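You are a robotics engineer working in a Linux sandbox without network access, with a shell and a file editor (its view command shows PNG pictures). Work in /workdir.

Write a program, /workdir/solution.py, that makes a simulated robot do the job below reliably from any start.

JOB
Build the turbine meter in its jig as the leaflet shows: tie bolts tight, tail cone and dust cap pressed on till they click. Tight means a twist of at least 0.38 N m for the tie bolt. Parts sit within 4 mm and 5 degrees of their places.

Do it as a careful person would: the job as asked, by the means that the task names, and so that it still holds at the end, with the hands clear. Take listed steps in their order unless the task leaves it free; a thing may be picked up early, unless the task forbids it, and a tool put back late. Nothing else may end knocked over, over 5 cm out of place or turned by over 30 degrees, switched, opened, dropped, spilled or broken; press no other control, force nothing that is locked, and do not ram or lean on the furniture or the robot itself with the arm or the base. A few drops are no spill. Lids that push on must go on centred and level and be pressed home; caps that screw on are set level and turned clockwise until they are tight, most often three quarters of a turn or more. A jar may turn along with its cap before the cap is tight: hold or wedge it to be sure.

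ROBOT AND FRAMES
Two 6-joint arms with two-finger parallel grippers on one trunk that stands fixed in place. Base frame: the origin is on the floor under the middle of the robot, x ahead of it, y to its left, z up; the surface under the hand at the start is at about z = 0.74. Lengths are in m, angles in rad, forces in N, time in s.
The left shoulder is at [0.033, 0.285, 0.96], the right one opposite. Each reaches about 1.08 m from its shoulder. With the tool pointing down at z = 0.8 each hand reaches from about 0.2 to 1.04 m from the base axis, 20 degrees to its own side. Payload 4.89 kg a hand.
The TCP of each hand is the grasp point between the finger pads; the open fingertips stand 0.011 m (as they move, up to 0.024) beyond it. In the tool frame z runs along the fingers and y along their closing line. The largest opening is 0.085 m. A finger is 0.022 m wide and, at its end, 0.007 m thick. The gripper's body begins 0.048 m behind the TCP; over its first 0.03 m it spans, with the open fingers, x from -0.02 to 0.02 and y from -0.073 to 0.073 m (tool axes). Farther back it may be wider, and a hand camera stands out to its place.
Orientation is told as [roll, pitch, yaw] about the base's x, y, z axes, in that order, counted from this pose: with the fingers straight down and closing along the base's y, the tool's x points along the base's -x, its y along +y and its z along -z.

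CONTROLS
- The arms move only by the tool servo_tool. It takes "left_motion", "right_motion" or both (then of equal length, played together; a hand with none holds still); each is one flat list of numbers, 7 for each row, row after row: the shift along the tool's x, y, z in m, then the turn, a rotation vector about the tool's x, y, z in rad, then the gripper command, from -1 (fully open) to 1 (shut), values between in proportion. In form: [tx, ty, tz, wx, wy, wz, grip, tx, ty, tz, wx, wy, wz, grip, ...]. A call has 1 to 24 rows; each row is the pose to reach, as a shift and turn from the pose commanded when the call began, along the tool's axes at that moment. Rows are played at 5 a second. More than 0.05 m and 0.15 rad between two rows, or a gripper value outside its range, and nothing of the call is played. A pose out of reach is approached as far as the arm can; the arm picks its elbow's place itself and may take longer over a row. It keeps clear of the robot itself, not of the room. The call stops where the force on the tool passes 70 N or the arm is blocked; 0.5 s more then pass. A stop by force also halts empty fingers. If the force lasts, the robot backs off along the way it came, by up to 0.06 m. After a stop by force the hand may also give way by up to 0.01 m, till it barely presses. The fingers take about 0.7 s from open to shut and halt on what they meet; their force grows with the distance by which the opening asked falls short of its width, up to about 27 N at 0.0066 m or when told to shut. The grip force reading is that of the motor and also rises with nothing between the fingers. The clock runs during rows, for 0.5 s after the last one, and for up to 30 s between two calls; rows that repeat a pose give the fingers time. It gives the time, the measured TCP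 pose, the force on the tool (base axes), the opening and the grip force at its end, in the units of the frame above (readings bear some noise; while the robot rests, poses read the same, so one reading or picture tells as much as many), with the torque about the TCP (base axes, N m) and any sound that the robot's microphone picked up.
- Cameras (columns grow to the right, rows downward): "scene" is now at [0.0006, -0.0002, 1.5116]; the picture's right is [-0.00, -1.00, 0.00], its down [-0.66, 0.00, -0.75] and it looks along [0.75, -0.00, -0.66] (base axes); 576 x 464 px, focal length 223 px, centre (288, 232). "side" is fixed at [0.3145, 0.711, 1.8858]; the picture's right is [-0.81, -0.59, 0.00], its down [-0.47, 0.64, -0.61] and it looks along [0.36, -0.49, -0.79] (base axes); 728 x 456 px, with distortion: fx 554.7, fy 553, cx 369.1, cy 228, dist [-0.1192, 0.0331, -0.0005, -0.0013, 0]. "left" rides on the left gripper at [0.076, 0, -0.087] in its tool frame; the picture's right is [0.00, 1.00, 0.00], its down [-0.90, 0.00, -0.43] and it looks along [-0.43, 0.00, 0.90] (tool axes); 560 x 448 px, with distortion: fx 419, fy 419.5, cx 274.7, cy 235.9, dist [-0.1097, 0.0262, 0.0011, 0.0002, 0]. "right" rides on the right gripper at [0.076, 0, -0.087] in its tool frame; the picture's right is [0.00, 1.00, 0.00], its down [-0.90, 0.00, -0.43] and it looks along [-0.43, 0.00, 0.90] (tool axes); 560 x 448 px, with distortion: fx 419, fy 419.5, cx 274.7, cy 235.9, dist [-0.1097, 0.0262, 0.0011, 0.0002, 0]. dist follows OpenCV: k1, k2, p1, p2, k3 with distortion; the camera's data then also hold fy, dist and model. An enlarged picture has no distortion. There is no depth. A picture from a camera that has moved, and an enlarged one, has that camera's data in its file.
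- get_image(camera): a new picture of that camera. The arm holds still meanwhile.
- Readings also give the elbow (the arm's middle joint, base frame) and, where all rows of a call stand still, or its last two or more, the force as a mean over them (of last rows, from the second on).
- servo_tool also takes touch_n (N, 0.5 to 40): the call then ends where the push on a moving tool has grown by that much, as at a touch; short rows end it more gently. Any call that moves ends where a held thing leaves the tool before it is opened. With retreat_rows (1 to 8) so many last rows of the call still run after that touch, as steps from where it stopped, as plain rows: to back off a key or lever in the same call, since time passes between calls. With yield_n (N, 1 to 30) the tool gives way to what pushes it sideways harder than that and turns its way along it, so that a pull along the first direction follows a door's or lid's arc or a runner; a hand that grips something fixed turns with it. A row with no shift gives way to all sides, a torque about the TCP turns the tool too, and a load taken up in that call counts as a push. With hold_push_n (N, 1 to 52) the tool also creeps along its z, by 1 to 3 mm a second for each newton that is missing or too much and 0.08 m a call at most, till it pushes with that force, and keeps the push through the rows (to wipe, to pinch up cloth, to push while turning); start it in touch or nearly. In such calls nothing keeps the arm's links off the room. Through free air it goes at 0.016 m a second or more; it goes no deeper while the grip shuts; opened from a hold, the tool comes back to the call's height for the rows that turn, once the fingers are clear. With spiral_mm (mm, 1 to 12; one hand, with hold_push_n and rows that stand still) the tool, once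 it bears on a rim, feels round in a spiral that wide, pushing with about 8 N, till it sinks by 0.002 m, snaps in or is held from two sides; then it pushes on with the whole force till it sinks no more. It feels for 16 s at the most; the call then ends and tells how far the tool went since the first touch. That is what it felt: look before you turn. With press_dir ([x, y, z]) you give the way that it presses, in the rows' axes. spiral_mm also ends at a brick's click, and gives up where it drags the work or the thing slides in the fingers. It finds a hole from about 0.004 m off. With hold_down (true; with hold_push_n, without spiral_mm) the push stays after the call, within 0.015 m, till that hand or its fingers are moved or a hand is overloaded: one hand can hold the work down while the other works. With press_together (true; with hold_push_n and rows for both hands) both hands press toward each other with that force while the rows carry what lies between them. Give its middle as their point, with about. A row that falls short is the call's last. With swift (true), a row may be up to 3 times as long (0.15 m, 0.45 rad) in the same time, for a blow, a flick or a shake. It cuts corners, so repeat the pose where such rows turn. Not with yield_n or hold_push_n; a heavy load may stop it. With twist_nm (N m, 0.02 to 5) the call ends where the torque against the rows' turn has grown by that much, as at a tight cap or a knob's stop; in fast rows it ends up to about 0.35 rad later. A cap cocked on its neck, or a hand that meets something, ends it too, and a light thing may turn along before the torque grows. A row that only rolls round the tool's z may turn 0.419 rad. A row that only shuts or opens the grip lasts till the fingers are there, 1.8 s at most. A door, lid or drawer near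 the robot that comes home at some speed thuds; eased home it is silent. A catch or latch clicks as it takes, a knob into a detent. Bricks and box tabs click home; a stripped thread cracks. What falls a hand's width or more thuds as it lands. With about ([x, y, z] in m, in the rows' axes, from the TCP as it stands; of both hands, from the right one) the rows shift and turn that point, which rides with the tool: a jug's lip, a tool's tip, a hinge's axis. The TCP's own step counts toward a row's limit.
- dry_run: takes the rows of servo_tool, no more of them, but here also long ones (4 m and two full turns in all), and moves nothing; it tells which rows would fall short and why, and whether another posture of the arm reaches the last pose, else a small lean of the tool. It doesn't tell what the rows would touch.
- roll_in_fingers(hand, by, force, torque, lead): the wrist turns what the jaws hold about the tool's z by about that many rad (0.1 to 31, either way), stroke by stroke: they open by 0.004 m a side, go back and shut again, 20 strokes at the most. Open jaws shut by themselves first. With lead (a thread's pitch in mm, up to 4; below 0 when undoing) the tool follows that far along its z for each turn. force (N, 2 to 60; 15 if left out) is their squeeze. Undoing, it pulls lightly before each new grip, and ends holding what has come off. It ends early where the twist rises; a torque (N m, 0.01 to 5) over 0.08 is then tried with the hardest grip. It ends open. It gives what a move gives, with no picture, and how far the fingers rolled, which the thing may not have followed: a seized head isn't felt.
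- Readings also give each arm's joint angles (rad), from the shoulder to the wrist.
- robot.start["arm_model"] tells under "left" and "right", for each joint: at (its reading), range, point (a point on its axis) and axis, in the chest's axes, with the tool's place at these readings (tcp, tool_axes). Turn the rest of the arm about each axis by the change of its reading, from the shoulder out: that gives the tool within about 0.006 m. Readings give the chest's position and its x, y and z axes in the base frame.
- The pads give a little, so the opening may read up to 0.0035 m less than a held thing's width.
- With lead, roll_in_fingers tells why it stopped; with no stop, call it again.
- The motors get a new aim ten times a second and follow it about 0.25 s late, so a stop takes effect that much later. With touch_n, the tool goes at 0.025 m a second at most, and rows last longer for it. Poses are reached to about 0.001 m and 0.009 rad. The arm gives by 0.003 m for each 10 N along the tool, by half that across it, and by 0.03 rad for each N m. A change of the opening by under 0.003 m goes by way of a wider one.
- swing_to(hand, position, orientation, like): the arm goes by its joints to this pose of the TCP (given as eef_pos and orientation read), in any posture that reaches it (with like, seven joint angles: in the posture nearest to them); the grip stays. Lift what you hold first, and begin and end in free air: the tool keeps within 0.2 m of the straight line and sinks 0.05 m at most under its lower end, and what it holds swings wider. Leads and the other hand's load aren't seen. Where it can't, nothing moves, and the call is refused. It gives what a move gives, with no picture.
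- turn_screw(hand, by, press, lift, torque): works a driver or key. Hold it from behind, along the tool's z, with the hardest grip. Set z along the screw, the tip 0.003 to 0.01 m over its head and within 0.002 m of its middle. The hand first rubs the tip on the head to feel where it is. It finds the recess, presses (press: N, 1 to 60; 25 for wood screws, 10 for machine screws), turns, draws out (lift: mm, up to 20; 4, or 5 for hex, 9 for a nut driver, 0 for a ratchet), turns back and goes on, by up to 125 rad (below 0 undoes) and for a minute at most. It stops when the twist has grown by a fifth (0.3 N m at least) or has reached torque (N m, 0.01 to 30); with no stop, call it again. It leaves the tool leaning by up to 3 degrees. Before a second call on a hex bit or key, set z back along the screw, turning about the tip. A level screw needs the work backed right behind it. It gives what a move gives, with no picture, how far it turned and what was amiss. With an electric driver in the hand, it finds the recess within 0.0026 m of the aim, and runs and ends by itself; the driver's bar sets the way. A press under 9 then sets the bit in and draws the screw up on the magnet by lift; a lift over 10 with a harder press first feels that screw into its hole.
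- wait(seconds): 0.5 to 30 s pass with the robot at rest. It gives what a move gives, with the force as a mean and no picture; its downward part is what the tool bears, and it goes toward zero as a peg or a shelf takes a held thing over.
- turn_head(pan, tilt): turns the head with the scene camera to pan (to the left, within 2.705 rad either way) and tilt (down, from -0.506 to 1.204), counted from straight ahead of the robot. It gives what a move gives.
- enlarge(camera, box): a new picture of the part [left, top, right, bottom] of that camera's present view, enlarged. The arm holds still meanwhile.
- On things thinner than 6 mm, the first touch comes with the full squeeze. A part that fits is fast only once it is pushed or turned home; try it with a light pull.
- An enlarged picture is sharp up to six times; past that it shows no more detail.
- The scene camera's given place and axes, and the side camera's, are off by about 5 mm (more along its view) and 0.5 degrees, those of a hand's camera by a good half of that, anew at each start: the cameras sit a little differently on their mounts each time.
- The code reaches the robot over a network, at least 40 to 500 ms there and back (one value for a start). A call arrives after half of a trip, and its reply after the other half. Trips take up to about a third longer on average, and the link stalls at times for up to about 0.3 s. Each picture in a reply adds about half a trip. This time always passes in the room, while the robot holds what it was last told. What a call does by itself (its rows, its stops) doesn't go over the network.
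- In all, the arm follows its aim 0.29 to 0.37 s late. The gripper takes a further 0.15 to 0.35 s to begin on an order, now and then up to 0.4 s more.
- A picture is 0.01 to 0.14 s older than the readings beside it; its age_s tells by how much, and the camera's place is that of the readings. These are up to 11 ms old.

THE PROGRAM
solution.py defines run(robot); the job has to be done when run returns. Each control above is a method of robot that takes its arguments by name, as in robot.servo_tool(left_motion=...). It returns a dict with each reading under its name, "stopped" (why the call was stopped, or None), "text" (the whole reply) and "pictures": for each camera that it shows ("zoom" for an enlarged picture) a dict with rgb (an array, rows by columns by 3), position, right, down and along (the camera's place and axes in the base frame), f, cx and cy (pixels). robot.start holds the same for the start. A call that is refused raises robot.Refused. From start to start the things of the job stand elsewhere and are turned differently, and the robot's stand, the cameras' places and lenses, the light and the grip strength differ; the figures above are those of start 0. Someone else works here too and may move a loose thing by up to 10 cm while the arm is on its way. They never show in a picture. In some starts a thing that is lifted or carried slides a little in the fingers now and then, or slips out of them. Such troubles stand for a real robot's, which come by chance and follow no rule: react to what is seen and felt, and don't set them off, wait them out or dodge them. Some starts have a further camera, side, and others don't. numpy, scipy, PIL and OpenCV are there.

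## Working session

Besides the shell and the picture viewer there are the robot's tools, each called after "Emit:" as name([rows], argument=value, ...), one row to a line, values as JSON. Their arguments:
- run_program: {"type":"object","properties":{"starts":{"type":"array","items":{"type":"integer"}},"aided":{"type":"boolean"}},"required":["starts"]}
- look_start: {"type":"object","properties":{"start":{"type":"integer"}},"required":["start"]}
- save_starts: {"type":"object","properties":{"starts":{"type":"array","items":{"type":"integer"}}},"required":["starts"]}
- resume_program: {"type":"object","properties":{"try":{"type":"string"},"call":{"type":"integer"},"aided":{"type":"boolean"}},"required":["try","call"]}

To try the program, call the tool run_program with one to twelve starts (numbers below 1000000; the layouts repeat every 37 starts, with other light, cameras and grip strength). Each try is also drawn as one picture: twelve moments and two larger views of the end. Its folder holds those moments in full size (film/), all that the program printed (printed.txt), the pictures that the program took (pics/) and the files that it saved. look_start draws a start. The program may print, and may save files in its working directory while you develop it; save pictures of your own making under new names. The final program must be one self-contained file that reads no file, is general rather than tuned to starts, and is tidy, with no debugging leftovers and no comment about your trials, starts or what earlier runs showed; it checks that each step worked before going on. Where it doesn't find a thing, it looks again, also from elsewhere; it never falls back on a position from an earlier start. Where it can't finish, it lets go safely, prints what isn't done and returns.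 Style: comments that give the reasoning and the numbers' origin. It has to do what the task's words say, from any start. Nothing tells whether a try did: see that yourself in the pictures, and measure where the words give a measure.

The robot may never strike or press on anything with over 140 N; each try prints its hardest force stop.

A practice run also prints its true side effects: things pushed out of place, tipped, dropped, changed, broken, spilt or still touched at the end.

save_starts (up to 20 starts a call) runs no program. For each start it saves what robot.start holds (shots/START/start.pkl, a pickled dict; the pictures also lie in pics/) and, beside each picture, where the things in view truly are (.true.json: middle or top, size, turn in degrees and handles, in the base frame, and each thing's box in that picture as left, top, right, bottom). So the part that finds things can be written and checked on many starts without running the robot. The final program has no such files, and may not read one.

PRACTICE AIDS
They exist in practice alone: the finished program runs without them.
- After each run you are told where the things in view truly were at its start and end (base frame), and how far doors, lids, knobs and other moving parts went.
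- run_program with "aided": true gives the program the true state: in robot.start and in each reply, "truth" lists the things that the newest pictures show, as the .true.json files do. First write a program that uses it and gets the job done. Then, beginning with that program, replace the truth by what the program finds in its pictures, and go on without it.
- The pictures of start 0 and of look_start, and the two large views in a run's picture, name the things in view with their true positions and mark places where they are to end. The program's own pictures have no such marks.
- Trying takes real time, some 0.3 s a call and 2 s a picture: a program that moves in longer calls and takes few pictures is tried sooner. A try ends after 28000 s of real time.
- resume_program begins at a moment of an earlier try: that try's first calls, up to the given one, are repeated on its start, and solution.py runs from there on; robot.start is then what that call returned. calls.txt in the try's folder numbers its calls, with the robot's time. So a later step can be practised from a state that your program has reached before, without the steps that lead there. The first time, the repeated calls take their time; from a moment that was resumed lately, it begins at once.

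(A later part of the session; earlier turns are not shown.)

Emit:
run_program(starts=[0,1,2,3,4,5,6,7,8,9,10,11])

```text
start 0: the program ran to its end; ended at 341 s after 133 calls; force stops 0; side effects: none; picture: runs/016_start0/film.png
truly, at the start (base frame, m): green gasket middle [0.705, 0.155, 0.759], turned -90.0 degrees; green gasket middle [0.705, 0.073, 0.759], turned -90.0 degrees; green gasket middle [0.787, 0.155, 0.759], turned -90.0 degrees; green gasket middle [0.787, 0.073, 0.759], turned -90.0 degrees; inlet spool middle [0.7, 0.297, 0.768], turned 18.0 degrees; flow straightener middle [0.909, 0.137, 0.763], turned 146.0 degrees; shaft carrier middle [0.743, 0.388, 0.772], turned -89.0 degrees; ball bearing middle [0.649, 0.23, 0.748], turned -86.0 degrees; ball bearing middle [0.798, -0.136, 0.752], turned 86.0 degrees; rotor middle [0.946, -0.182, 0.755], turned -176.0 degrees; clear housing middle [0.725, -0.229, 0.778], turned -117.0 degrees; pick-up collar middle [0.687, -0.4, 0.755], turned -162.0 degrees; outlet flange middle [0.947, 0.293, 0.766], turned 29.0 degrees; tail cone middle [0.753, -0.45, 0.749], turned -80.0 degrees; tie bolt middle [0.835, -0.28, 0.817], turned -90.0 degrees; tie bolt middle [0.835, -0.325, 0.817], turned -90.0 degrees
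truly, at the end (base frame, m): green gasket middle [0.705, 0.155, 0.759], turned -90.0 degrees; green gasket middle [0.705, 0.073, 0.759], turned -90.0 degrees; green gasket middle [0.787, 0.155, 0.759], turned -90.0 degrees; green gasket middle [0.787, 0.073, 0.759], turned -90.0 degrees; inlet spool middle [0.7, 0.297, 0.768], turned 18.0 degrees; flow straightener middle [0.909, 0.137, 0.763], turned 146.0 degrees; shaft carrier middle [0.743, 0.388, 0.772], turned -89.0 degrees; ball bearing middle [0.649, 0.23, 0.748], turned -86.0 degrees; ball bearing middle [0.798, -0.136, 0.752], turned 87.0 degrees; rotor middle [0.946, -0.182, 0.755], turned -176.0 degrees; clear housing middle [0.725, -0.229, 0.778], turned -117.0 degrees; pick-up collar middle [0.687, -0.4, 0.755], turned -162.0 degrees; outlet flange middle [0.947, 0.293, 0.766], turned 29.0 degrees; tail cone middle [0.753, -0.45, 0.749], turned -80.0 degrees; tie bolt middle [0.829, -0.045, 0.829], turned -161.0 degrees; tie bolt middle [0.835, -0.325, 0.817], turned -90.0 degrees
Stuck the hex key lies where no hand can take it 340

start 1: the program ran to its end; ended at 641 s after 233 calls; force stops 0; side effects: tm key is still touched; picture: runs/016_start1/film.png
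truly, at the start (base frame, m): green gasket middle [0.755, 0.205, 0.759], turned -90.0 degrees; green gasket middle [0.755, 0.123, 0.759], turned -90.0 degrees; green gasket middle [0.837, 0.205, 0.759], turned -90.0 degrees; green gasket middle [0.837, 0.123, 0.759], turned -90.0 degrees; inlet spool middle [0.759, 0.338, 0.768], turned -109.0 degrees; flow straightener middle [0.903, -0.178, 0.763], turned -177.0 degrees; shaft carrier middle [0.846, 0.409, 0.772], turned 84.0 degrees; ball bearing middle [0.767, -0.047, 0.752], turned 65.0 degrees; ball bearing middle [0.966, -0.029, 0.752], turned -56.0 degrees; rotor middle [0.763, 0.026, 0.755], turned 3.0 degrees; clear housing middle [0.752, -0.171, 0.778], turned -102.0 degrees; pick-up collar middle [0.821, -0.303, 0.755], turned 152.0 degrees; outlet flange middle [0.956, 0.152, 0.766], turned -111.0 degrees; tail cone middle [0.812, -0.214, 0.757], turned 135.0 degrees; tie bolt middle [0.885, -0.23, 0.817], turned -90.0 degrees; tie bolt middle [0.885, -0.275, 0.817], turned -90.0 degrees
truly, at the end (base frame, m): green gasket middle [0.755, 0.205, 0.759], turned -90.0 degrees; green gasket middle [0.755, 0.123, 0.759], turned -90.0 degrees; green gasket middle [0.837, 0.205, 0.759], turned -90.0 degrees; green gasket middle [0.837, 0.123, 0.759], turned -90.0 degrees; inlet spool middle [0.759, 0.338, 0.768], turned -109.0 degrees; flow straightener middle [0.903, -0.178, 0.763], turned -177.0 degrees; shaft carrier middle [0.846, 0.409, 0.772], turned 84.0 degrees; ball bearing middle [0.767, -0.047, 0.752], turned 65.0 degrees; ball bearing middle [0.966, -0.029, 0.752], turned -56.0 degrees; rotor middle [0.763, 0.026, 0.755], turned 3.0 degrees; clear housing middle [0.752, -0.171, 0.778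], turned -102.0 degrees; pick-up collar middle [0.821, -0.303, 0.755], turned 152.0 degrees; outlet flange middle [0.956, 0.152, 0.766], turned -111.0 degrees; tail cone middle [0.812, -0.214, 0.757], turned 135.0 degrees; tie bolt middle [0.879, 0.005, 0.825], turned 91.0 degrees; tie bolt middle [0.885, -0.275, 0.817], turned -90.0 degrees
Timeout time 640

start 2: the program ran to its end; ended at 650 s after 137 calls; force stops 0; side effects: none; picture: runs/016_start2/film.png
truly, at the start (base frame, m): green gasket middle [0.755, 0.105, 0.759], turned -90.0 degrees; green gasket middle [0.755, 0.023, 0.759], turned -90.0 degrees; green gasket middle [0.837, 0.105, 0.759], turned -90.0 degrees; green gasket middle [0.837, 0.023, 0.759], turned -90.0 degrees; inlet spool middle [0.922, 0.043, 0.768], turned 69.0 degrees; flow straightener middle [0.745, -0.111, 0.763], turned -39.0 degrees; shaft carrier middle [0.783, 0.291, 0.776], turned -45.0 degrees; ball bearing middle [0.961, -0.24, 0.752], turned 40.0 degrees; ball bearing middle [0.814, -0.234, 0.752], turned 122.0 degrees; rotor middle [0.88, -0.279, 0.755], turned -85.0 degrees; clear housing middle [0.725, -0.297, 0.778], turned -168.0 degrees; pick-up collar middle [0.774, -0.503, 0.747], turned -157.0 degrees; outlet flange middle [0.939, 0.29, 0.763], turned -87.0 degrees; tail cone middle [0.912, 0.102, 0.757], turned -114.0 degrees; tie bolt middle [0.885, -0.33, 0.817], turned -90.0 degrees; tie bolt middle [0.885, -0.375, 0.817], turned -90.0 degrees
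truly, at the end (base frame, m): green gasket middle [0.755, 0.105, 0.759], turned -90.0 degrees; green gasket middle [0.755, 0.023, 0.759], turned -90.0 degrees; green gasket middle [0.837, 0.105, 0.759], turned -90.0 degrees; green gasket middle [0.837, 0.023, 0.759], turned -90.0 degrees; inlet spool middle [0.922, 0.043, 0.768], turned 69.0 degrees; flow straightener middle [0.745, -0.111, 0.763], turned -39.0 degrees; shaft carrier middle [0.783, 0.291, 0.776], turned -45.0 degrees; ball bearing middle [0.961, -0.24, 0.752], turned 40.0 degrees; ball bearing middle [0.814, -0.234, 0.752], turned 122.0 degrees; rotor middle [0.88, -0.279, 0.755], turned -85.0 degrees; clear housing middle [0.725, -0.297, 0.778], turned -168.0 degrees; pick-up collar middle [0.774, -0.503, 0.747], turned -157.0 degrees; outlet flange middle [0.881, 0.204, 0.766], turned -91.0 degrees; tail cone middle [0.912, 0.102, 0.757], turned -114.0 degrees; tie bolt middle [0.885, -0.33, 0.817], turned -90.0 degrees; tie bolt middle [0.885, -0.375, 0.817], turned -90.0 degrees
Timeout time 650

start 3: the program ran to its end; ended at 641 s after 229 calls; force stops 0; side effects: tm key is still touched; picture: runs/016_start3/film.png
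truly, at the start (base frame, m): green gasket middle [0.679, -0.318, 0.759], turned -135.0 degrees; green gasket middle [0.621, -0.376, 0.759], turned -135.0 degrees; green gasket middle [0.737, -0.376, 0.759], turned -135.0 degrees; green gasket middle [0.679, -0.434, 0.759], turned -135.0 degrees; inlet spool middle [0.726, -0.221, 0.768], turned 46.0 degrees; flow straightener middle [0.782, -0.479, 0.763], turned 136.0 degrees; shaft carrier middle [0.818, -0.275, 0.78], turned -19.0 degrees; ball bearing middle [0.424, -0.511, 0.752], turned 68.0 degrees; ball bearing middle [0.362, -0.545, 0.744], turned -64.0 degrees; rotor middle [0.548, -0.457, 0.755], turned 81.0 degrees; clear housing middle [0.285, -0.83, 0.77], turned 70.0 degrees; pick-up collar middle [0.274, -0.667, 0.755], turned 118.0 degrees; outlet flange middle [0.881, -0.353, 0.766], turned 130.0 degrees; tail cone middle [0.578, -0.693, 0.757], turned 1.0 degrees; tie bolt middle [0.463, -0.718, 0.817], turned -135.0 degrees; tie bolt middle [0.432, -0.749, 0.817], turned -135.0 degrees
truly, at the end (base frame, m): green gasket middle [0.679, -0.318, 0.759], turned -135.0 degrees; green gasket middle [0.621, -0.376, 0.759], turned -135.0 degrees; green gasket middle [0.737, -0.376, 0.759], turned -135.0 degrees; green gasket middle [0.679, -0.434, 0.759], turned -135.0 degrees; inlet spool middle [0.726, -0.221, 0.768], turned 46.0 degrees; flow straightener middle [0.782, -0.479, 0.763], turned 136.0 degrees; shaft carrier middle [0.818, -0.275, 0.78], turned -19.0 degrees; ball bearing middle [0.424, -0.511, 0.752], turned 68.0 degrees; ball bearing middle [0.362, -0.545, 0.744], turned -64.0 degrees; rotor middle [0.548, -0.457, 0.755], turned 81.0 degrees; clear housing middle [0.285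, -0.83, 0.77], turned 70.0 degrees; pick-up collar middle [0.273, -0.667, 0.755], turned 119.0 degrees; outlet flange middle [0.881, -0.353, 0.766], turned 130.0 degrees; tail cone middle [0.578, -0.693, 0.757], turned 1.0 degrees; tie bolt middle [0.553, -0.526, 0.823], turned -110.0 degrees; tie bolt middle [0.432, -0.749, 0.817], turned -135.0 degrees
Timeout time 640

start 4: the program ran to its end; ended at 646 s after 271 calls; force stops 0; side effects: none; picture: runs/016_start4/film.png
truly, at the start (base frame, m): green gasket middle [0.755, 0.205, 0.759], turned -90.0 degrees; green gasket middle [0.755, 0.123, 0.759], turned -90.0 degrees; green gasket middle [0.837, 0.205, 0.759], turned -90.0 degrees; green gasket middle [0.837, 0.123, 0.759], turned -90.0 degrees; inlet spool middle [0.689, 0.288, 0.765], turned 33.0 degrees; flow straightener middle [0.99, -0.037, 0.763], turned 4.0 degrees; shaft carrier middle [0.913, 0.125, 0.78], turned 49.0 degrees; ball bearing middle [0.99, 0.216, 0.752], turned -142.0 degrees; ball bearing middle [0.822, -0.138, 0.752], turned -167.0 degrees; rotor middle [0.834, -0.227, 0.755], turned 26.0 degrees; clear housing middle [0.909, -0.421, 0.77], turned 18.0 degrees; pick-up collar middle [0.735, -0.021, 0.755], turned 60.0 degrees; outlet flange middle [0.842, 0.449, 0.758], turned -22.0 degrees; tail cone middle [0.738, -0.113, 0.757], turned 30.0 degrees; tie bolt middle [0.885, -0.23, 0.817], turned -90.0 degrees; tie bolt middle [0.885, -0.275, 0.817], turned -90.0 degrees
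truly, at the end (base frame, m): green gasket middle [0.755, 0.205, 0.759], turned -90.0 degrees; green gasket middle [0.755, 0.123, 0.759], turned -90.0 degrees; green gasket middle [0.837, 0.205, 0.759], turned -90.0 degrees; green gasket middle [0.837, 0.123, 0.759], turned -90.0 degrees; inlet spool middle [0.689, 0.288, 0.765], turned 33.0 degrees; flow straightener middle [0.99, -0.037, 0.763], turned 4.0 degrees; shaft carrier middle [0.913, 0.125, 0.78], turned 49.0 degrees; ball bearing middle [0.99, 0.216, 0.752], turned -142.0 degrees; ball bearing middle [0.822, -0.138, 0.752], turned -167.0 degrees; rotor middle [0.834, -0.227, 0.755], turned 26.0 degrees; clear housing middle [0.909, -0.421, 0.77], turned 18.0 degrees; pick-up collar middle [0.735, -0.021, 0.755], turned 60.0 degrees; outlet flange middle [0.842, 0.449, 0.758], turned -22.0 degrees; tail cone middle [0.738, -0.113, 0.757], turned 30.0 degrees; tie bolt middle [0.81, -0.034, 0.833], turned -69.0 degrees; tie bolt middle [0.885, -0.275, 0.817], turned -90.0 degrees
Timeout time 645

start 5: the program ran to its end; ended at 443 s after 141 calls; force stops 0; side effects: none; picture: runs/016_start5/film.png
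truly, at the start (base frame, m): green gasket middle [0.755, 0.205, 0.759], turned -90.0 degrees; green gasket middle [0.755, 0.123, 0.759], turned -90.0 degrees; green gasket middle [0.837, 0.205, 0.759], turned -90.0 degrees; green gasket middle [0.837, 0.123, 0.759], turned -90.0 degrees; inlet spool middle [0.709, 0.308, 0.768], turned 98.0 degrees; flow straightener middle [0.993, 0.131, 0.763], turned -165.0 degrees; shaft carrier middle [0.924, 0.387, 0.776], turned 50.0 degrees; ball bearing middle [0.735, -0.127, 0.752], turned -44.0 degrees; ball bearing middle [0.675, -0.086, 0.744], turned -12.0 degrees; rotor middle [0.723, 0.006, 0.755], turned -66.0 degrees; clear housing middle [0.824, -0.161, 0.778], turned 142.0 degrees; pick-up collar middle [0.767, -0.291, 0.755], turned 165.0 degrees; outlet flange middle [0.94, 0.225, 0.766], turned -70.0 degrees; tail cone middle [0.983, 0.061, 0.757], turned -145.0 degrees; tie bolt middle [0.885, -0.23, 0.817], turned -90.0 degrees; tie bolt middle [0.885, -0.275, 0.817], turned -90.0 degrees
truly, at the end (base frame, m): green gasket middle [0.755, 0.205, 0.759], turned -90.0 degrees; green gasket middle [0.752, 0.127, 0.759], turned -91.0 degrees; green gasket middle [0.837, 0.205, 0.759], turned -90.0 degrees; green gasket middle [0.837, 0.123, 0.759], turned -90.0 degrees; inlet spool middle [0.709, 0.308, 0.768], turned 98.0 degrees; flow straightener middle [0.993, 0.131, 0.763], turned -165.0 degrees; shaft carrier middle [0.924, 0.387, 0.776], turned 50.0 degrees; ball bearing middle [0.735, -0.127, 0.752], turned -44.0 degrees; ball bearing middle [0.675, -0.086, 0.744], turned -12.0 degrees; rotor middle [0.723, 0.006, 0.755], turned -66.0 degrees; clear housing middle [0.824, -0.161, 0.778], turned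 142.0 degrees; pick-up collar middle [0.767, -0.291, 0.755], turned 165.0 degrees; outlet flange middle [0.94, 0.225, 0.766], turned -70.0 degrees; tail cone middle [0.983, 0.061, 0.757], turned -145.0 degrees; tie bolt middle [0.885, -0.23, 0.817], turned -90.0 degrees; tie bolt middle [0.885, -0.275, 0.817], turned -90.0 degrees
Stuck the gasket can't be found 442

start 6: the program ran to its end; ended at 640 s after 224 calls; force stops 0; side effects: none; picture: runs/016_start6/film.png
truly, at the start (base frame, m): green gasket middle [0.705, 0.155, 0.759], turned -90.0 degrees; green gasket middle [0.705, 0.073, 0.759], turned -90.0 degrees; green gasket middle [0.787, 0.155, 0.759], turned -90.0 degrees; green gasket middle [0.787, 0.073, 0.759], turned -90.0 degrees; inlet spool middle [0.676, 0.384, 0.76], turned 107.0 degrees; flow straightener middle [0.68, -0.076, 0.763], turned 15.0 degrees; shaft carrier middle [0.778, 0.337, 0.776], turned 80.0 degrees; ball bearing middle [0.624, 0.045, 0.744], turned 42.0 degrees; ball bearing middle [0.626, 0.141, 0.744], turned 120.0 degrees; rotor middle [0.893, -0.177, 0.755], turned 65.0 degrees; clear housing middle [0.691, -0.16, 0.778], turned 132.0 degrees; pick-up collar middle [0.716, -0.423, 0.751], turned -55.0 degrees; outlet flange middle [0.897, 0.118, 0.766], turned -23.0 degrees; tail cone middle [0.659, -0.284, 0.757], turned -176.0 degrees; tie bolt middle [0.835, -0.28, 0.817], turned -90.0 degrees; tie bolt middle [0.835, -0.325, 0.817], turned -90.0 degrees
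truly, at the end (base frame, m): green gasket middle [0.705, 0.155, 0.759], turned -90.0 degrees; green gasket middle [0.784, -0.044, 0.764], turned -168.0 degrees; green gasket middle [0.787, 0.155, 0.759], turned -90.0 degrees; green gasket middle [0.784, -0.044, 0.798], turned -106.0 degrees; inlet spool middle [0.785, -0.044, 0.786], turned 63.0 degrees; flow straightener middle [0.785, -0.044, 0.791], turned 19.0 degrees; shaft carrier middle [0.777, 0.345, 0.772], turned 74.0 degrees; ball bearing middle [0.624, 0.045, 0.744], turned 42.0 degrees; ball bearing middle [0.626, 0.141, 0.744], turned 120.0 degrees; rotor middle [0.893, -0.177, 0.755], turned 65.0 degrees; clear housing middle [0.691, -0.16, 0.778], turned 132.0 degrees; pick-up collar middle [0.716, -0.423, 0.751], turned -55.0 degrees; outlet flange middle [0.897, 0.118, 0.766], turned -23.0 degrees; tail cone middle [0.659, -0.284, 0.757], turned -177.0 degrees; tie bolt middle [0.835, -0.28, 0.817], turned -90.0 degrees; tie bolt middle [0.835, -0.325, 0.817], turned -90.0 degrees
Timeout time 640

start 7: the program ran to its end; ended at 624 s after 235 calls; force stops 0; side effects: none; picture: runs/016_start7/film.png
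truly, at the start (base frame, m): green gasket middle [0.705, 0.155, 0.759], turned -90.0 degrees; green gasket middle [0.705, 0.073, 0.759], turned -90.0 degrees; green gasket middle [0.787, 0.155, 0.759], turned -90.0 degrees; green gasket middle [0.787, 0.073, 0.759], turned -90.0 degrees; inlet spool middle [0.753, 0.254, 0.768], turned 113.0 degrees; flow straightener middle [0.673, 0.019, 0.763], turned -86.0 degrees; shaft carrier middle [0.633, 0.144, 0.776], turned -7.0 degrees; ball bearing middle [0.621, 0.041, 0.744], turned -69.0 degrees; ball bearing middle [0.864, -0.388, 0.752], turned -20.0 degrees; rotor middle [0.632, -0.086, 0.747], turned -70.0 degrees; clear housing middle [0.697, -0.37, 0.778], turned -121.0 degrees; pick-up collar middle [0.895, -0.48, 0.747], turned -121.0 degrees; outlet flange middle [0.897, 0.293, 0.766], turned 15.0 degrees; tail cone middle [0.624, -0.156, 0.749], turned 63.0 degrees; tie bolt middle [0.835, -0.28, 0.817], turned -90.0 degrees; tie bolt middle [0.835, -0.325, 0.817], turned -90.0 degrees
truly, at the end (base frame, m): green gasket middle [0.705, 0.155, 0.759], turned -90.0 degrees; green gasket middle [0.785, -0.045, 0.764], turned -105.0 degrees; green gasket middle [0.787, 0.155, 0.759], turned -90.0 degrees; green gasket middle [0.785, -0.045, 0.798], turned -105.0 degrees; inlet spool middle [0.785, -0.045, 0.786], turned 78.0 degrees; flow straightener middle [0.785, -0.045, 0.791], turned -102.0 degrees; shaft carrier middle [0.784, -0.045, 0.832], turned -22.0 degrees; ball bearing middle [0.784, -0.045, 0.83], turned -86.0 degrees; ball bearing middle [0.864, -0.388, 0.752], turned -20.0 degrees; rotor middle [0.784, -0.045, 0.841], turned -70.0 degrees; clear housing middle [0.697, -0.37, 0.778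], turned -121.0 degrees; pick-up collar middle [0.895, -0.48, 0.747], turned -121.0 degrees; outlet flange middle [0.897, 0.293, 0.766], turned 16.0 degrees; tail cone middle [0.624, -0.156, 0.749], turned 63.0 degrees; tie bolt middle [0.835, -0.28, 0.817], turned -90.0 degrees; tie bolt middle [0.835, -0.325, 0.817], turned -90.0 degrees
Stuck the bearing can't be found 624

start 8: the program ran to its end; ended at 658 s after 132 calls; force stops 0; side effects: tm housing on the floor; picture: runs/016_start8/film.png
truly, at the start (base frame, m): green gasket middle [0.755, 0.205, 0.759], turned -90.0 degrees; green gasket middle [0.755, 0.123, 0.759], turned -90.0 degrees; green gasket middle [0.837, 0.205, 0.759], turned -90.0 degrees; green gasket middle [0.837, 0.123, 0.759], turned -90.0 degrees; inlet spool middle [0.813, 0.376, 0.766], turned 9.0 degrees; flow straightener middle [0.909, -0.078, 0.763], turned -105.0 degrees; shaft carrier middle [0.7, 0.349, 0.778], turned -164.0 degrees; ball bearing middle [0.979, 0.211, 0.752], turned 179.0 degrees; ball bearing middle [1.013, 0.28, 0.744], turned 72.0 degrees; rotor middle [0.714, -0.363, 0.752], turned -53.0 degrees; clear housing middle [0.688, -0.224, 0.775], turned -112.0 degrees; pick-up collar middle [0.955, -0.187, 0.755], turned 70.0 degrees; outlet flange middle [0.983, 0.377, 0.765], turned -106.0 degrees; tail cone middle [0.936, -0.03, 0.757], turned -166.0 degrees; tie bolt middle [0.885, -0.23, 0.817], turned -90.0 degrees; tie bolt middle [0.885, -0.275, 0.817], turned -90.0 degrees
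truly, at the end (base frame, m): green gasket middle [0.755, 0.205, 0.759], turned -90.0 degrees; green gasket middle [0.755, 0.123, 0.759], turned -90.0 degrees; green gasket middle [0.837, 0.205, 0.759], turned -90.0 degrees; green gasket middle [0.837, 0.123, 0.759], turned -90.0 degrees; inlet spool middle [0.813, 0.376, 0.766], turned 9.0 degrees; flow straightener middle [0.909, -0.078, 0.763], turned -105.0 degrees; shaft carrier middle [0.7, 0.349, 0.778], turned -164.0 degrees; ball bearing middle [0.979, 0.211, 0.752], turned 179.0 degrees; ball bearing middle [1.013, 0.28, 0.744], turned 72.0 degrees; rotor middle [0.714, -0.363, 0.752], turned -53.0 degrees; clear housing middle [0.468, -0.347, 0.03], turned 179.0 degrees; pick-up collar middle [0.955, -0.187, 0.755], turned 70.0 degrees; outlet flange middle [0.983, 0.377, 0.765], turned -106.0 degrees; tail cone middle [0.936, -0.03, 0.757], turned -166.0 degrees; tie bolt middle [0.885, -0.23, 0.817], turned -90.0 degrees; tie bolt middle [0.885, -0.275, 0.817], turned -90.0 degrees
Timeout time 658

start 9: the program ran to its end; ended at 646 s after 188 calls; force stops 0; side effects: tm outlet is still touched; picture: runs/016_start9/film.png
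truly, at the start (base frame, m): green gasket middle [0.755, 0.205, 0.759], turned -90.0 degrees; green gasket middle [0.755, 0.123, 0.759], turned -90.0 degrees; green gasket middle [0.837, 0.205, 0.759], turned -90.0 degrees; green gasket middle [0.837, 0.123, 0.759], turned -90.0 degrees; inlet spool middle [0.825, 0.388, 0.764], turned -26.0 degrees; flow straightener middle [0.747, -0.099, 0.763], turned -138.0 degrees; shaft carrier middle [0.848, 0.29, 0.78], turned 77.0 degrees; ball bearing middle [0.844, -0.231, 0.752], turned -146.0 degrees; ball bearing middle [0.673, 0.183, 0.744], turned 158.0 degrees; rotor middle [0.978, 0.04, 0.755], turned 6.0 degrees; clear housing middle [0.916, -0.418, 0.77], turned 115.0 degrees; pick-up collar middle [0.742, -0.279, 0.755], turned 103.0 degrees; outlet flange middle [0.982, 0.315, 0.766], turned -31.0 degrees; tail cone middle [1.0, 0.167, 0.757], turned 138.0 degrees; tie bolt middle [0.885, -0.23, 0.817], turned -90.0 degrees; tie bolt middle [0.885, -0.275, 0.817], turned -90.0 degrees
truly, at the end (base frame, m): green gasket middle [0.755, 0.205, 0.759], turned -90.0 degrees; green gasket middle [0.755, 0.123, 0.759], turned -90.0 degrees; green gasket middle [0.837, 0.205, 0.759], turned -90.0 degrees; green gasket middle [0.837, 0.123, 0.759], turned -90.0 degrees; inlet spool middle [0.825, 0.388, 0.764], turned -26.0 degrees; flow straightener middle [0.747, -0.099, 0.763], turned -138.0 degrees; shaft carrier middle [0.848, 0.29, 0.78], turned 77.0 degrees; ball bearing middle [0.844, -0.231, 0.752], turned -147.0 degrees; ball bearing middle [0.673, 0.183, 0.744], turned 158.0 degrees; rotor middle [0.978, 0.04, 0.755], turned 5.0 degrees; clear housing middle [0.916, -0.418, 0.77], turned 115.0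 degrees; pick-up collar middle [0.742, -0.279, 0.755], turned 103.0 degrees; outlet flange middle [0.846, 0.004, 0.799], turned -90.0 degrees; tail cone middle [1.0, 0.167, 0.757], turned 138.0 degrees; tie bolt middle [0.885, -0.23, 0.817], turned -104.0 degrees; tie bolt middle [0.885, -0.275, 0.817], turned -90.0 degrees
Timeout time 645

start 10: the program ran to its end; ended at 641 s after 256 calls; force stops 0; side effects: tm key is still touched; picture: runs/016_start10/film.png
truly, at the start (base frame, m): green gasket middle [0.705, 0.105, 0.759], turned -90.0 degrees; green gasket middle [0.705, 0.023, 0.759], turned -90.0 degrees; green gasket middle [0.787, 0.105, 0.759], turned -90.0 degrees; green gasket middle [0.787, 0.023, 0.759], turned -90.0 degrees; inlet spool middle [0.786, 0.249, 0.768], turned 111.0 degrees; flow straightener middle [0.69, 0.219, 0.763], turned 88.0 degrees; shaft carrier middle [0.901, -0.047, 0.78], turned 42.0 degrees; ball bearing middle [0.625, -0.164, 0.744], turned -160.0 degrees; ball bearing middle [0.799, -0.274, 0.752], turned -75.0 degrees; rotor middle [0.723, -0.265, 0.755], turned -101.0 degrees; clear housing middle [0.806, -0.479, 0.774], turned 2.0 degrees; pick-up collar middle [0.711, -0.43, 0.755], turned -54.0 degrees; outlet flange middle [0.963, 0.223, 0.765], turned -168.0 degrees; tail cone middle [0.841, -0.182, 0.757], turned -36.0 degrees; tie bolt middle [0.835, -0.33, 0.817], turned -90.0 degrees; tie bolt middle [0.835, -0.375, 0.817], turned -90.0 degrees
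truly, at the end (base frame, m): green gasket middle [0.705, 0.105, 0.759], turned -90.0 degrees; green gasket middle [0.705, 0.023, 0.759], turned -90.0 degrees; green gasket middle [0.787, 0.105, 0.759], turned -90.0 degrees; green gasket middle [0.787, 0.023, 0.759], turned -90.0 degrees; inlet spool middle [0.786, 0.249, 0.768], turned 111.0 degrees; flow straightener middle [0.69, 0.219, 0.763], turned 88.0 degrees; shaft carrier middle [0.901, -0.047, 0.78], turned 42.0 degrees; ball bearing middle [0.625, -0.164, 0.744], turned -160.0 degrees; ball bearing middle [0.799, -0.274, 0.752], turned -75.0 degrees; rotor middle [0.723, -0.265, 0.755], turned -101.0 degrees; clear housing middle [0.806, -0.479, 0.774], turned 2.0 degrees; pick-up collar middle [0.711, -0.43, 0.755], turned -54.0 degrees; outlet flange middle [0.964, 0.223, 0.765], turned -167.0 degrees; tail cone middle [0.841, -0.182, 0.757], turned -36.0 degrees; tie bolt middle [0.756, -0.043, 0.824], turned -66.0 degrees; tie bolt middle [0.835, -0.375, 0.817], turned -90.0 degrees
Timeout time 641

start 11: the program ran to its end; ended at 643 s after 257 calls; force stops 0; side effects: tm collar is still touched; picture: runs/016_start11/film.png
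truly, at the start (base frame, m): green gasket middle [0.705, 0.055, 0.759], turned -90.0 degrees; green gasket middle [0.705, -0.027, 0.759], turned -90.0 degrees; green gasket middle [0.787, 0.055, 0.759], turned -90.0 degrees; green gasket middle [0.787, -0.027, 0.759], turned -90.0 degrees; inlet spool middle [0.806, 0.23, 0.765], turned 176.0 degrees; flow straightener middle [0.855, -0.236, 0.763], turned 76.0 degrees; shaft carrier middle [0.887, 0.091, 0.78], turned 133.0 degrees; ball bearing middle [0.779, -0.372, 0.752], turned 151.0 degrees; ball bearing middle [0.824, 0.107, 0.752], turned 138.0 degrees; rotor middle [0.915, -0.107, 0.755], turned 88.0 degrees; clear housing middle [0.66, -0.364, 0.778], turned -170.0 degrees; pick-up collar middle [0.686, -0.489, 0.755], turned -41.0 degrees; outlet flange middle [0.938, 0.21, 0.766], turned 60.0 degrees; tail cone middle [0.69, -0.09, 0.757], turned 68.0 degrees; tie bolt middle [0.835, -0.38, 0.817], turned -90.0 degrees; tie bolt middle [0.835, -0.425, 0.817], turned -90.0 degrees
truly, at the end (base frame, m): green gasket middle [0.786, -0.144, 0.816], turned -104.0 degrees; green gasket middle [0.784, -0.144, 0.764], turned -90.0 degrees; green gasket middle [0.787, 0.055, 0.759], turned -90.0 degrees; green gasket middle [0.785, -0.145, 0.798], turned -90.0 degrees; inlet spool middle [0.785, -0.144, 0.786], turned 145.0 degrees; flow straightener middle [0.785, -0.144, 0.791], turned 94.0 degrees; shaft carrier middle [0.785, -0.144, 0.832], turned 117.0 degrees; ball bearing middle [0.785, -0.144, 0.83], turned -148.0 degrees; ball bearing middle [0.785, -0.144, 0.852], turned 100.0 degrees; rotor middle [0.785, -0.144, 0.841], turned 86.0 degrees; clear housing middle [0.785, -0.144, 0.848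], turned -154.0 degrees; pick-up collar middle [0.774, -0.143, 0.905], turned -90.0 degrees; outlet flange middle [0.938, 0.211, 0.765], turned 59.0 degrees; tail cone middle [0.785, -0.144, 0.865], turned 68.0 degrees; tie bolt middle [0.835, -0.38, 0.817], turned -90.0 degrees; tie bolt middle [0.835, -0.425, 0.817], turned -90.0 degrees
Timeout time 642
```

```bash
cd /workdir; for s in 3 1; do echo == $s; grep -v survey runs/016_start$s/notes.txt | cut -c1-170 | tail -n +3; done
```

```text
== 3
   45 plan tie bolt right 27.00 [0.03 0.14] (459.5 -713.8 902.7 l24.0 y-45) (548.0 -524.5 915.7 l24.0 y-30)
   83 locate tie bolt 0.95 (463.3 -717.8 747.5 l0.0 y-45) 0.00 #13
   90 down [0.08 0.07 -0.93] None
   92 grip 13.40 [0.10 0.00 0.00] 23.90
  103 side mark 0.65 [1.31 2.63 0.00] #15
  103 hold2 tie bolt #15
  103 hold tie bolt 0.90 [-0.49 0.21 -0.23] [-0.03 -0.20 0.34] #14
  114 aim [-0.80 0.35 -0.19]
  116 push 6 [-0.60 0.55 0.71] [-1.20 1.00 0.10] stopped in row 4 (right hand): the force on the tool changed by as much as was asked
  116 sunk True
  120 finger (-21.5 -37.5 13.4 l0.2 y-71) [1.00 0.80 3.60]
  140 finger (-21.6 -38.3 11.4 l0.2 y-71) [-1.50 -1.40 3.40]
  159 finger (-22.1 -37.7 10.3 l0.2 y-71) [-2.40 -2.30 4.10]
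  163 check tie bolt 0.92 [-0.84 -0.04 0.36] 0.16 0.00 #16
  163 plan hex key right 20.80 [0.08 -1.02] (435.6 -828.5 779.0 l30.0 y-135) (454.0 -701.5 824.9 l60.0 y-60)
  171 locate hex key 0.91 (490.1 -773.7 760.5 l90.0 y135) 0.00 #17
  178 down [0.92 -0.05 0.03] None
  180 grip 7.80 [0.90 0.30 -0.50] 23.80
  190 side mark 0.69 [2.77 2.86 0.00] #19
  190 hold2 hex key #19
  190 hold hex key 0.87 [1.27 -0.51 -0.75] [-0.98 -0.79 -0.73] #18
  199 aim [0.24 0.39 0.18]
  201 push 6 [0.34 0.67 54.67] [0.00 -1.10 0.60] stopped in row 6 (right hand): the force on the tool changed by as much as was asked
  204 side mark 0.70 [2.69 2.93 0.00] #21
  204 hold2 hex key #21
  204 hold hex key 0.87 [-0.33 -0.03 0.41] [-0.62 0.32 -0.36] #20
  215 aim [0.15 -0.02 0.42]
  226 push 6 [-0.30 0.40 0.54] [0.00 0.00 1.10] stopped in row 18 (right hand): the force on the tool changed by as much as was asked
  231 check hex key 0.93 [0.07 -0.23 1.15] 0.95 0.26 #22
  231 plan hex key right 20.80 [0.07 -1.99] (469.8 -713.8 837.1 l30.0 y-149) (469.9 -713.7 836.0 l30.0 y-150)
  237 locate hex key 0.86 (463.9 -717.6 748.7 l0.3 y30) 0.00 #23
  246 down [-0.11 -0.41 -0.43] None
  248 grip 5.70 [0.70 0.30 1.10] 23.40
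  251 stroke right -84.50 246.00
  264 side mark 0.70 [0.71 2.72 0.00] #25
  264 hold2 hex key #25
  264 hold hex key 0.90 [-0.58 -0.19 1.11] [0.04 0.20 -0.11] #24
  276 head2 bolt #26
  276 head bolt 0.98 [0.18 0.61 1.86] (-22.4 -37.4 142.2 l0.0 y45) #27
  289 tip key 1.00 0.07 [0.64 -0.04 -0.07] #27
  296 set [0.08 0.18 -0.43]
  305 run IN 245.82 [-0.42 0.21 -5.66] [0.60 -1.00 3.30] 0.00
  323 set [-0.08 0.55 -4.63]
  333 run IN 245.93 [-0.56 -0.09 -5.44] [-1.50 -1.10 3.60] 0.00
  350 set [-0.12 0.64 -4.20]
  360 run IN 246.25 [-0.47 -0.09 -5.32] [-1.00 -1.30 3.60] 0.00
  376 set [0.66 0.11 0.34]
  386 run IN 245.67 [-0.60 -0.15 -5.11] [-0.90 -2.00 4.40] 0.00
  402 set [0.13 -0.40 0.25]
  411 run IN 246.19 [-1.03 -0.10 -5.26] [-0.60 -0.20 3.90] 0.00
  428 set [-0.80 0.17 0.43]
  437 run out 246.19 [-0.85 0.98 0.11] [0.90 0.10 3.80] 0.00
  453 set [-0.13 -0.00 0.15]
  463 run out 246.13 [0.38 0.00 0.05] [0.20 0.70 2.10] 0.00
  479 set [-0.10 0.56 4.01]
  488 run out 245.93 [-0.10 1.90 3.47] [1.30 1.10 4.70] 0.00
  502 side mark 0.68 [0.60 2.69 0.00] #29
  502 hold2 hex key #29
  502 hold hex key 0.81 [0.27 -0.17 -2.98] [-0.05 0.05 -0.32] #28
  512 head2 bolt #30
  512 head bolt 0.98 [-0.03 0.08 -2.54] (-22.4 -37.3 136.8 l0.0 y45) #31
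  523 tip key 1.00 6.99 [1.89 -0.19 -6.98] #31
  529 set [-0.25 -0.78 1.14]
  539 run out 246.25 [-2.28 -0.36 0.96] [0.70 0.50 4.50] 0.00
  555 set [-0.62 -0.18 0.60]
  560 pull -140.04 0.14 5.70 [-1.90 -0.60 2.60] [-0.65 -0.76 -1.44]
  561 pull -143.04 0.30 6.20 [-2.90 -0.10 3.60] [-0.50 -0.21 -1.45]
  563 pull -146.04 0.43 6.70 [-0.30 -1.50 3.60] [-0.97 0.74 -1.33]
  565 pull -149.04 0.49 6.70 [-2.00 1.40 3.70] [-0.76 0.57 -1.34]
  566 ease -145.04 0.22 6.40
  568 ease -141.04 0.04 5.90
  568 run out 56.54 [0.76 -0.44 -2.15] [-0.70 1.60 4.10] 0.49
  574 set [0.18 0.36 1.30]
  579 pull -148.29 0.30 6.30 [0.20 1.20 3.00] [-0.07 0.03 -0.12]
  581 pull -151.29 0.46 7.10 [0.10 0.90 2.00] [-0.66 0.83 -0.11]
  582 ease -147.29 0.11 5.80
  584 ease -143.29 0.00 5.80
  584 run out 58.79 [-0.27 0.08 -1.20] [0.30 -0.20 0.10] 0.46
  591 side mark 0.68 [0.91 2.76 0.00] #33
  591 hold2 hex key #33
  591 hold hex key 0.91 [-0.11 -0.06 1.53] [-0.06 -1.44 -0.29] #32
  602 head2 bolt #34
  602 head bolt 0.96 [0.37 0.22 1.51] (-22.3 -36.9 136.1 l0.0 y45) #35
  612 tip key 0.98 0.34 [0.32 -0.15 -0.34] #35
  619 set [-0.13 0.19 -0.81]
  624 pull -150.30 0.41 6.70 [-2.30 -0.60 3.30] [-0.67 0.70 -1.59]
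  626 pull -153.30 0.48 7.70 [-1.40 0.40 2.50] [-1.53 1.50 -1.71]
  627 ease -149.30 0.22 6.90
  629 ease -145.30 0.03 6.00
  629 run out 60.80 [-0.06 0.11 -1.78] [-0.40 -0.60 3.30] 0.48
  636 set [0.21 -0.32 0.64]
  641 pull -151.17 0.38 6.50 [-0.50 1.00 2.40] [-0.31 0.49 -1.10]
  641 END    grasp = grasp._replace(hold=self.screw_down(arm, grasp.hold, key, todo[0], mark)) |                                 ~~~~~~~~~~~~~~~^^^^^^^^^^^^^^^^^^^^^^^^^^
== 1
   68 plan tie bolt right 27.00 [0.12 -0.07] (879.4 -230.0 903.5 l24.0 y-0) (872.8 3.6 916.5 l24.0 y15)
  107 locate tie bolt 0.89 (884.9 -230.0 748.2 l0.0 y-0) 0.00 #17
  116 down [-0.51 0.08 -0.34] None
  118 grip 11.10 [0.10 0.00 3.10] 33.20
  128 side mark 0.73 [-0.38 0.44 0.00] #19
  128 hold2 tie bolt #19
  128 hold tie bolt 0.96 [-0.55 -0.37 0.13] [0.01 0.30 -0.12] #18
  138 aim [0.24 -0.55 0.23]
  140 push 6 [1.24 0.11 0.56] [-0.10 -0.70 4.30] 
  142 push 3 [1.24 0.11 0.56] [-0.10 0.50 0.00] stopped in row 4 (right hand): the force on the tool changed by as much as was asked
  142 sunk True
  145 finger (44.4 0.0 13.5 l0.3 y-48) [2.50 -0.30 2.70]
  160 finger (44.5 -1.3 12.7 l0.6 y-48) [2.70 0.50 3.30]
  176 finger (44.4 -0.3 12.9 l0.2 y-48) [2.40 -3.20 3.00]
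  180 check tie bolt 0.92 [0.44 0.13 -0.01] 0.05 -0.00 #20
  180 plan hex key right 20.80 [0.04 -1.36] (943.6 -328.0 779.7 l30.0 y-90) (866.2 -230.0 825.7 l60.0 y-0)
  186 locate hex key 0.89 (943.4 -251.1 761.4 l89.7 y180) 0.00 #21
  194 down [0.98 -0.44 -0.33] None
  195 grip 7.90 [-0.50 1.00 -0.40] 33.50
  207 side mark 0.97 [0.15 0.94 -0.00] #23
  207 hold2 hex key #23
  207 hold hex key 0.62 [0.18 0.11 0.17] [-0.84 -0.04 0.11] #22
  216 aim [-0.01 -0.40 -0.54]
  227 push 6 [-0.06 -0.40 0.50] [0.00 0.00 0.40] stopped in row 18 (right hand): the force on the tool changed by as much as was asked
  231 check hex key 0.88 [0.12 -0.37 0.45] 0.11 0.01 #24
  231 plan hex key right 20.80 [0.03 -1.81] (885.2 -222.6 837.3 l30.0 y-89) (884.7 -222.2 836.7 l30.0 y-90)
  238 locate hex key 0.79 (884.0 -226.6 748.8 l0.7 y90) 0.00 #25
  238 plan hex key right 20.80 [0.03 -1.81] (884.7 -219.7 837.4 l29.5 y-89) (884.7 -222.2 836.7 l30.0 y-90)
  240 locate hex key 0.61 (882.1 -225.5 748.8 l1.7 y90) 0.00 #26
  247 down [0.31 0.69 0.10] None
  248 grip 5.80 [2.40 -0.20 -0.20] 32.80
  251 stroke right -92.00 126.00
  265 side mark 0.72 [-0.12 0.30 0.00] #28
  265 hold2 hex key #28
  265 hold hex key 0.22 [-4.55 -0.15 1.31] [0.30 -1.40 0.29] #27
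  273 head2 bolt #29
  273 head bolt 0.73 [0.23 0.02 -1.54] (43.6 0.2 141.4 l0.0 y0) #30
  287 tip key 0.46 -15.54 [-4.10 -2.52 15.56] #30
  294 set [-0.55 -1.10 -6.09]
  299 run IN 126.17 [0.58 -0.44 -15.85] [0.30 -0.20 4.00] 0.00
  312 set [0.49 0.06 -5.63]
  316 run IN 126.06 [0.90 0.46 -14.54] [-0.40 0.10 4.60] 0.00
  329 set [-1.37 0.41 -6.19]
  334 run IN 126.17 [-0.75 0.66 -13.23] [-0.60 0.00 3.50] 0.00
  343 set [0.61 0.26 -4.98]
  348 run IN 126.17 [1.86 0.26 -10.34] [-0.20 -0.20 3.20] 0.00
  361 set [0.34 0.82 -6.10]
  365 run IN 125.86 [0.52 1.68 -8.83] [-0.40 1.20 4.60] 0.00
  378 set [0.34 0.58 -5.49]
  382 run IN 126.52 [0.94 -0.57 -7.81] [-0.30 0.00 2.20] 0.00
  395 set [0.79 0.71 -5.32]
  399 run IN 126.23 [0.72 0.55 -6.39] [-0.30 -0.10 2.50] 0.00
  412 set [0.47 -1.00 -5.06]
  416 run IN 125.69 [0.44 -0.95 -5.10] [0.00 -0.20 2.90] 0.00
  429 set [-0.05 0.64 -4.63]
  434 run IN 126.34 [0.37 0.72 -4.96] [0.10 0.20 5.00] 0.00
  444 set [-0.24 0.34 -2.96]
  449 run IN 125.77 [-0.17 0.25 -3.16] [0.10 0.80 2.90] 0.00
  461 set [-0.28 0.14 -1.46]
  466 run out 126.43 [-0.06 0.17 -1.46] [0.10 0.50 3.50] 0.00
  477 set [0.42 0.44 0.04]
  482 run out 125.54 [1.74 0.30 -0.36] [0.10 0.10 3.10] 0.00
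  493 set [0.12 0.79 0.37]
  498 run out 126.20 [-0.03 0.66 0.20] [1.00 1.40 4.30] 0.00
  506 side mark 0.75 [-0.38 0.35 0.00] #32
  506 hold2 hex key #32
  506 hold hex key 0.43 [-2.93 -0.18 0.05] [0.11 -1.19 -0.39] #31
  516 head2 bolt #33
  516 head bolt 0.92 [-0.47 -0.71 9.76] (43.2 -0.5 140.2 l0.0 y0) #34
  525 tip key 1.00 -6.39 [-0.01 -0.39 6.39] #34
  532 set [-0.29 0.53 -5.49]
  537 run IN 126.10 [-0.12 0.25 -7.09] [-0.50 -0.80 3.10] 0.00
  549 set [0.86 0.16 -5.72]
  554 run IN 126.19 [0.72 -0.15 -6.07] [-2.40 0.40 3.80] 0.00
  566 set [0.44 0.49 -4.37]
  570 run IN 126.19 [0.21 0.04 -9.36] [-0.10 -0.50 3.90] 0.00
  582 set [-0.12 0.17 -3.14]
  587 run IN 125.82 [0.63 -0.02 -3.90] [0.50 -0.40 4.40] 0.00
  600 set [-0.82 0.78 -3.64]
  604 run IN 125.99 [-0.39 1.15 -3.95] [-0.70 -0.10 3.30] 0.00
  613 set [0.59 0.05 -3.90]
  618 run IN 125.99 [0.63 -0.28 -4.60] [-0.40 0.00 3.70] 0.00
  628 set [-0.97 0.59 -4.13]
  633 run IN 126.12 [-1.04 0.61 -4.46] [0.20 0.90 3.70] 0.00
  640 END f.angle, height), offset), tip, step=0.004) |     ~~~~~~~~~^^^^^^^^^^^^^^^^^^^^^^^^^^^^^^^^^^^^^^^^^^^^^^^^^^^^^^^^^^^^^^^ |   File "solution.py", line 759, in 
```

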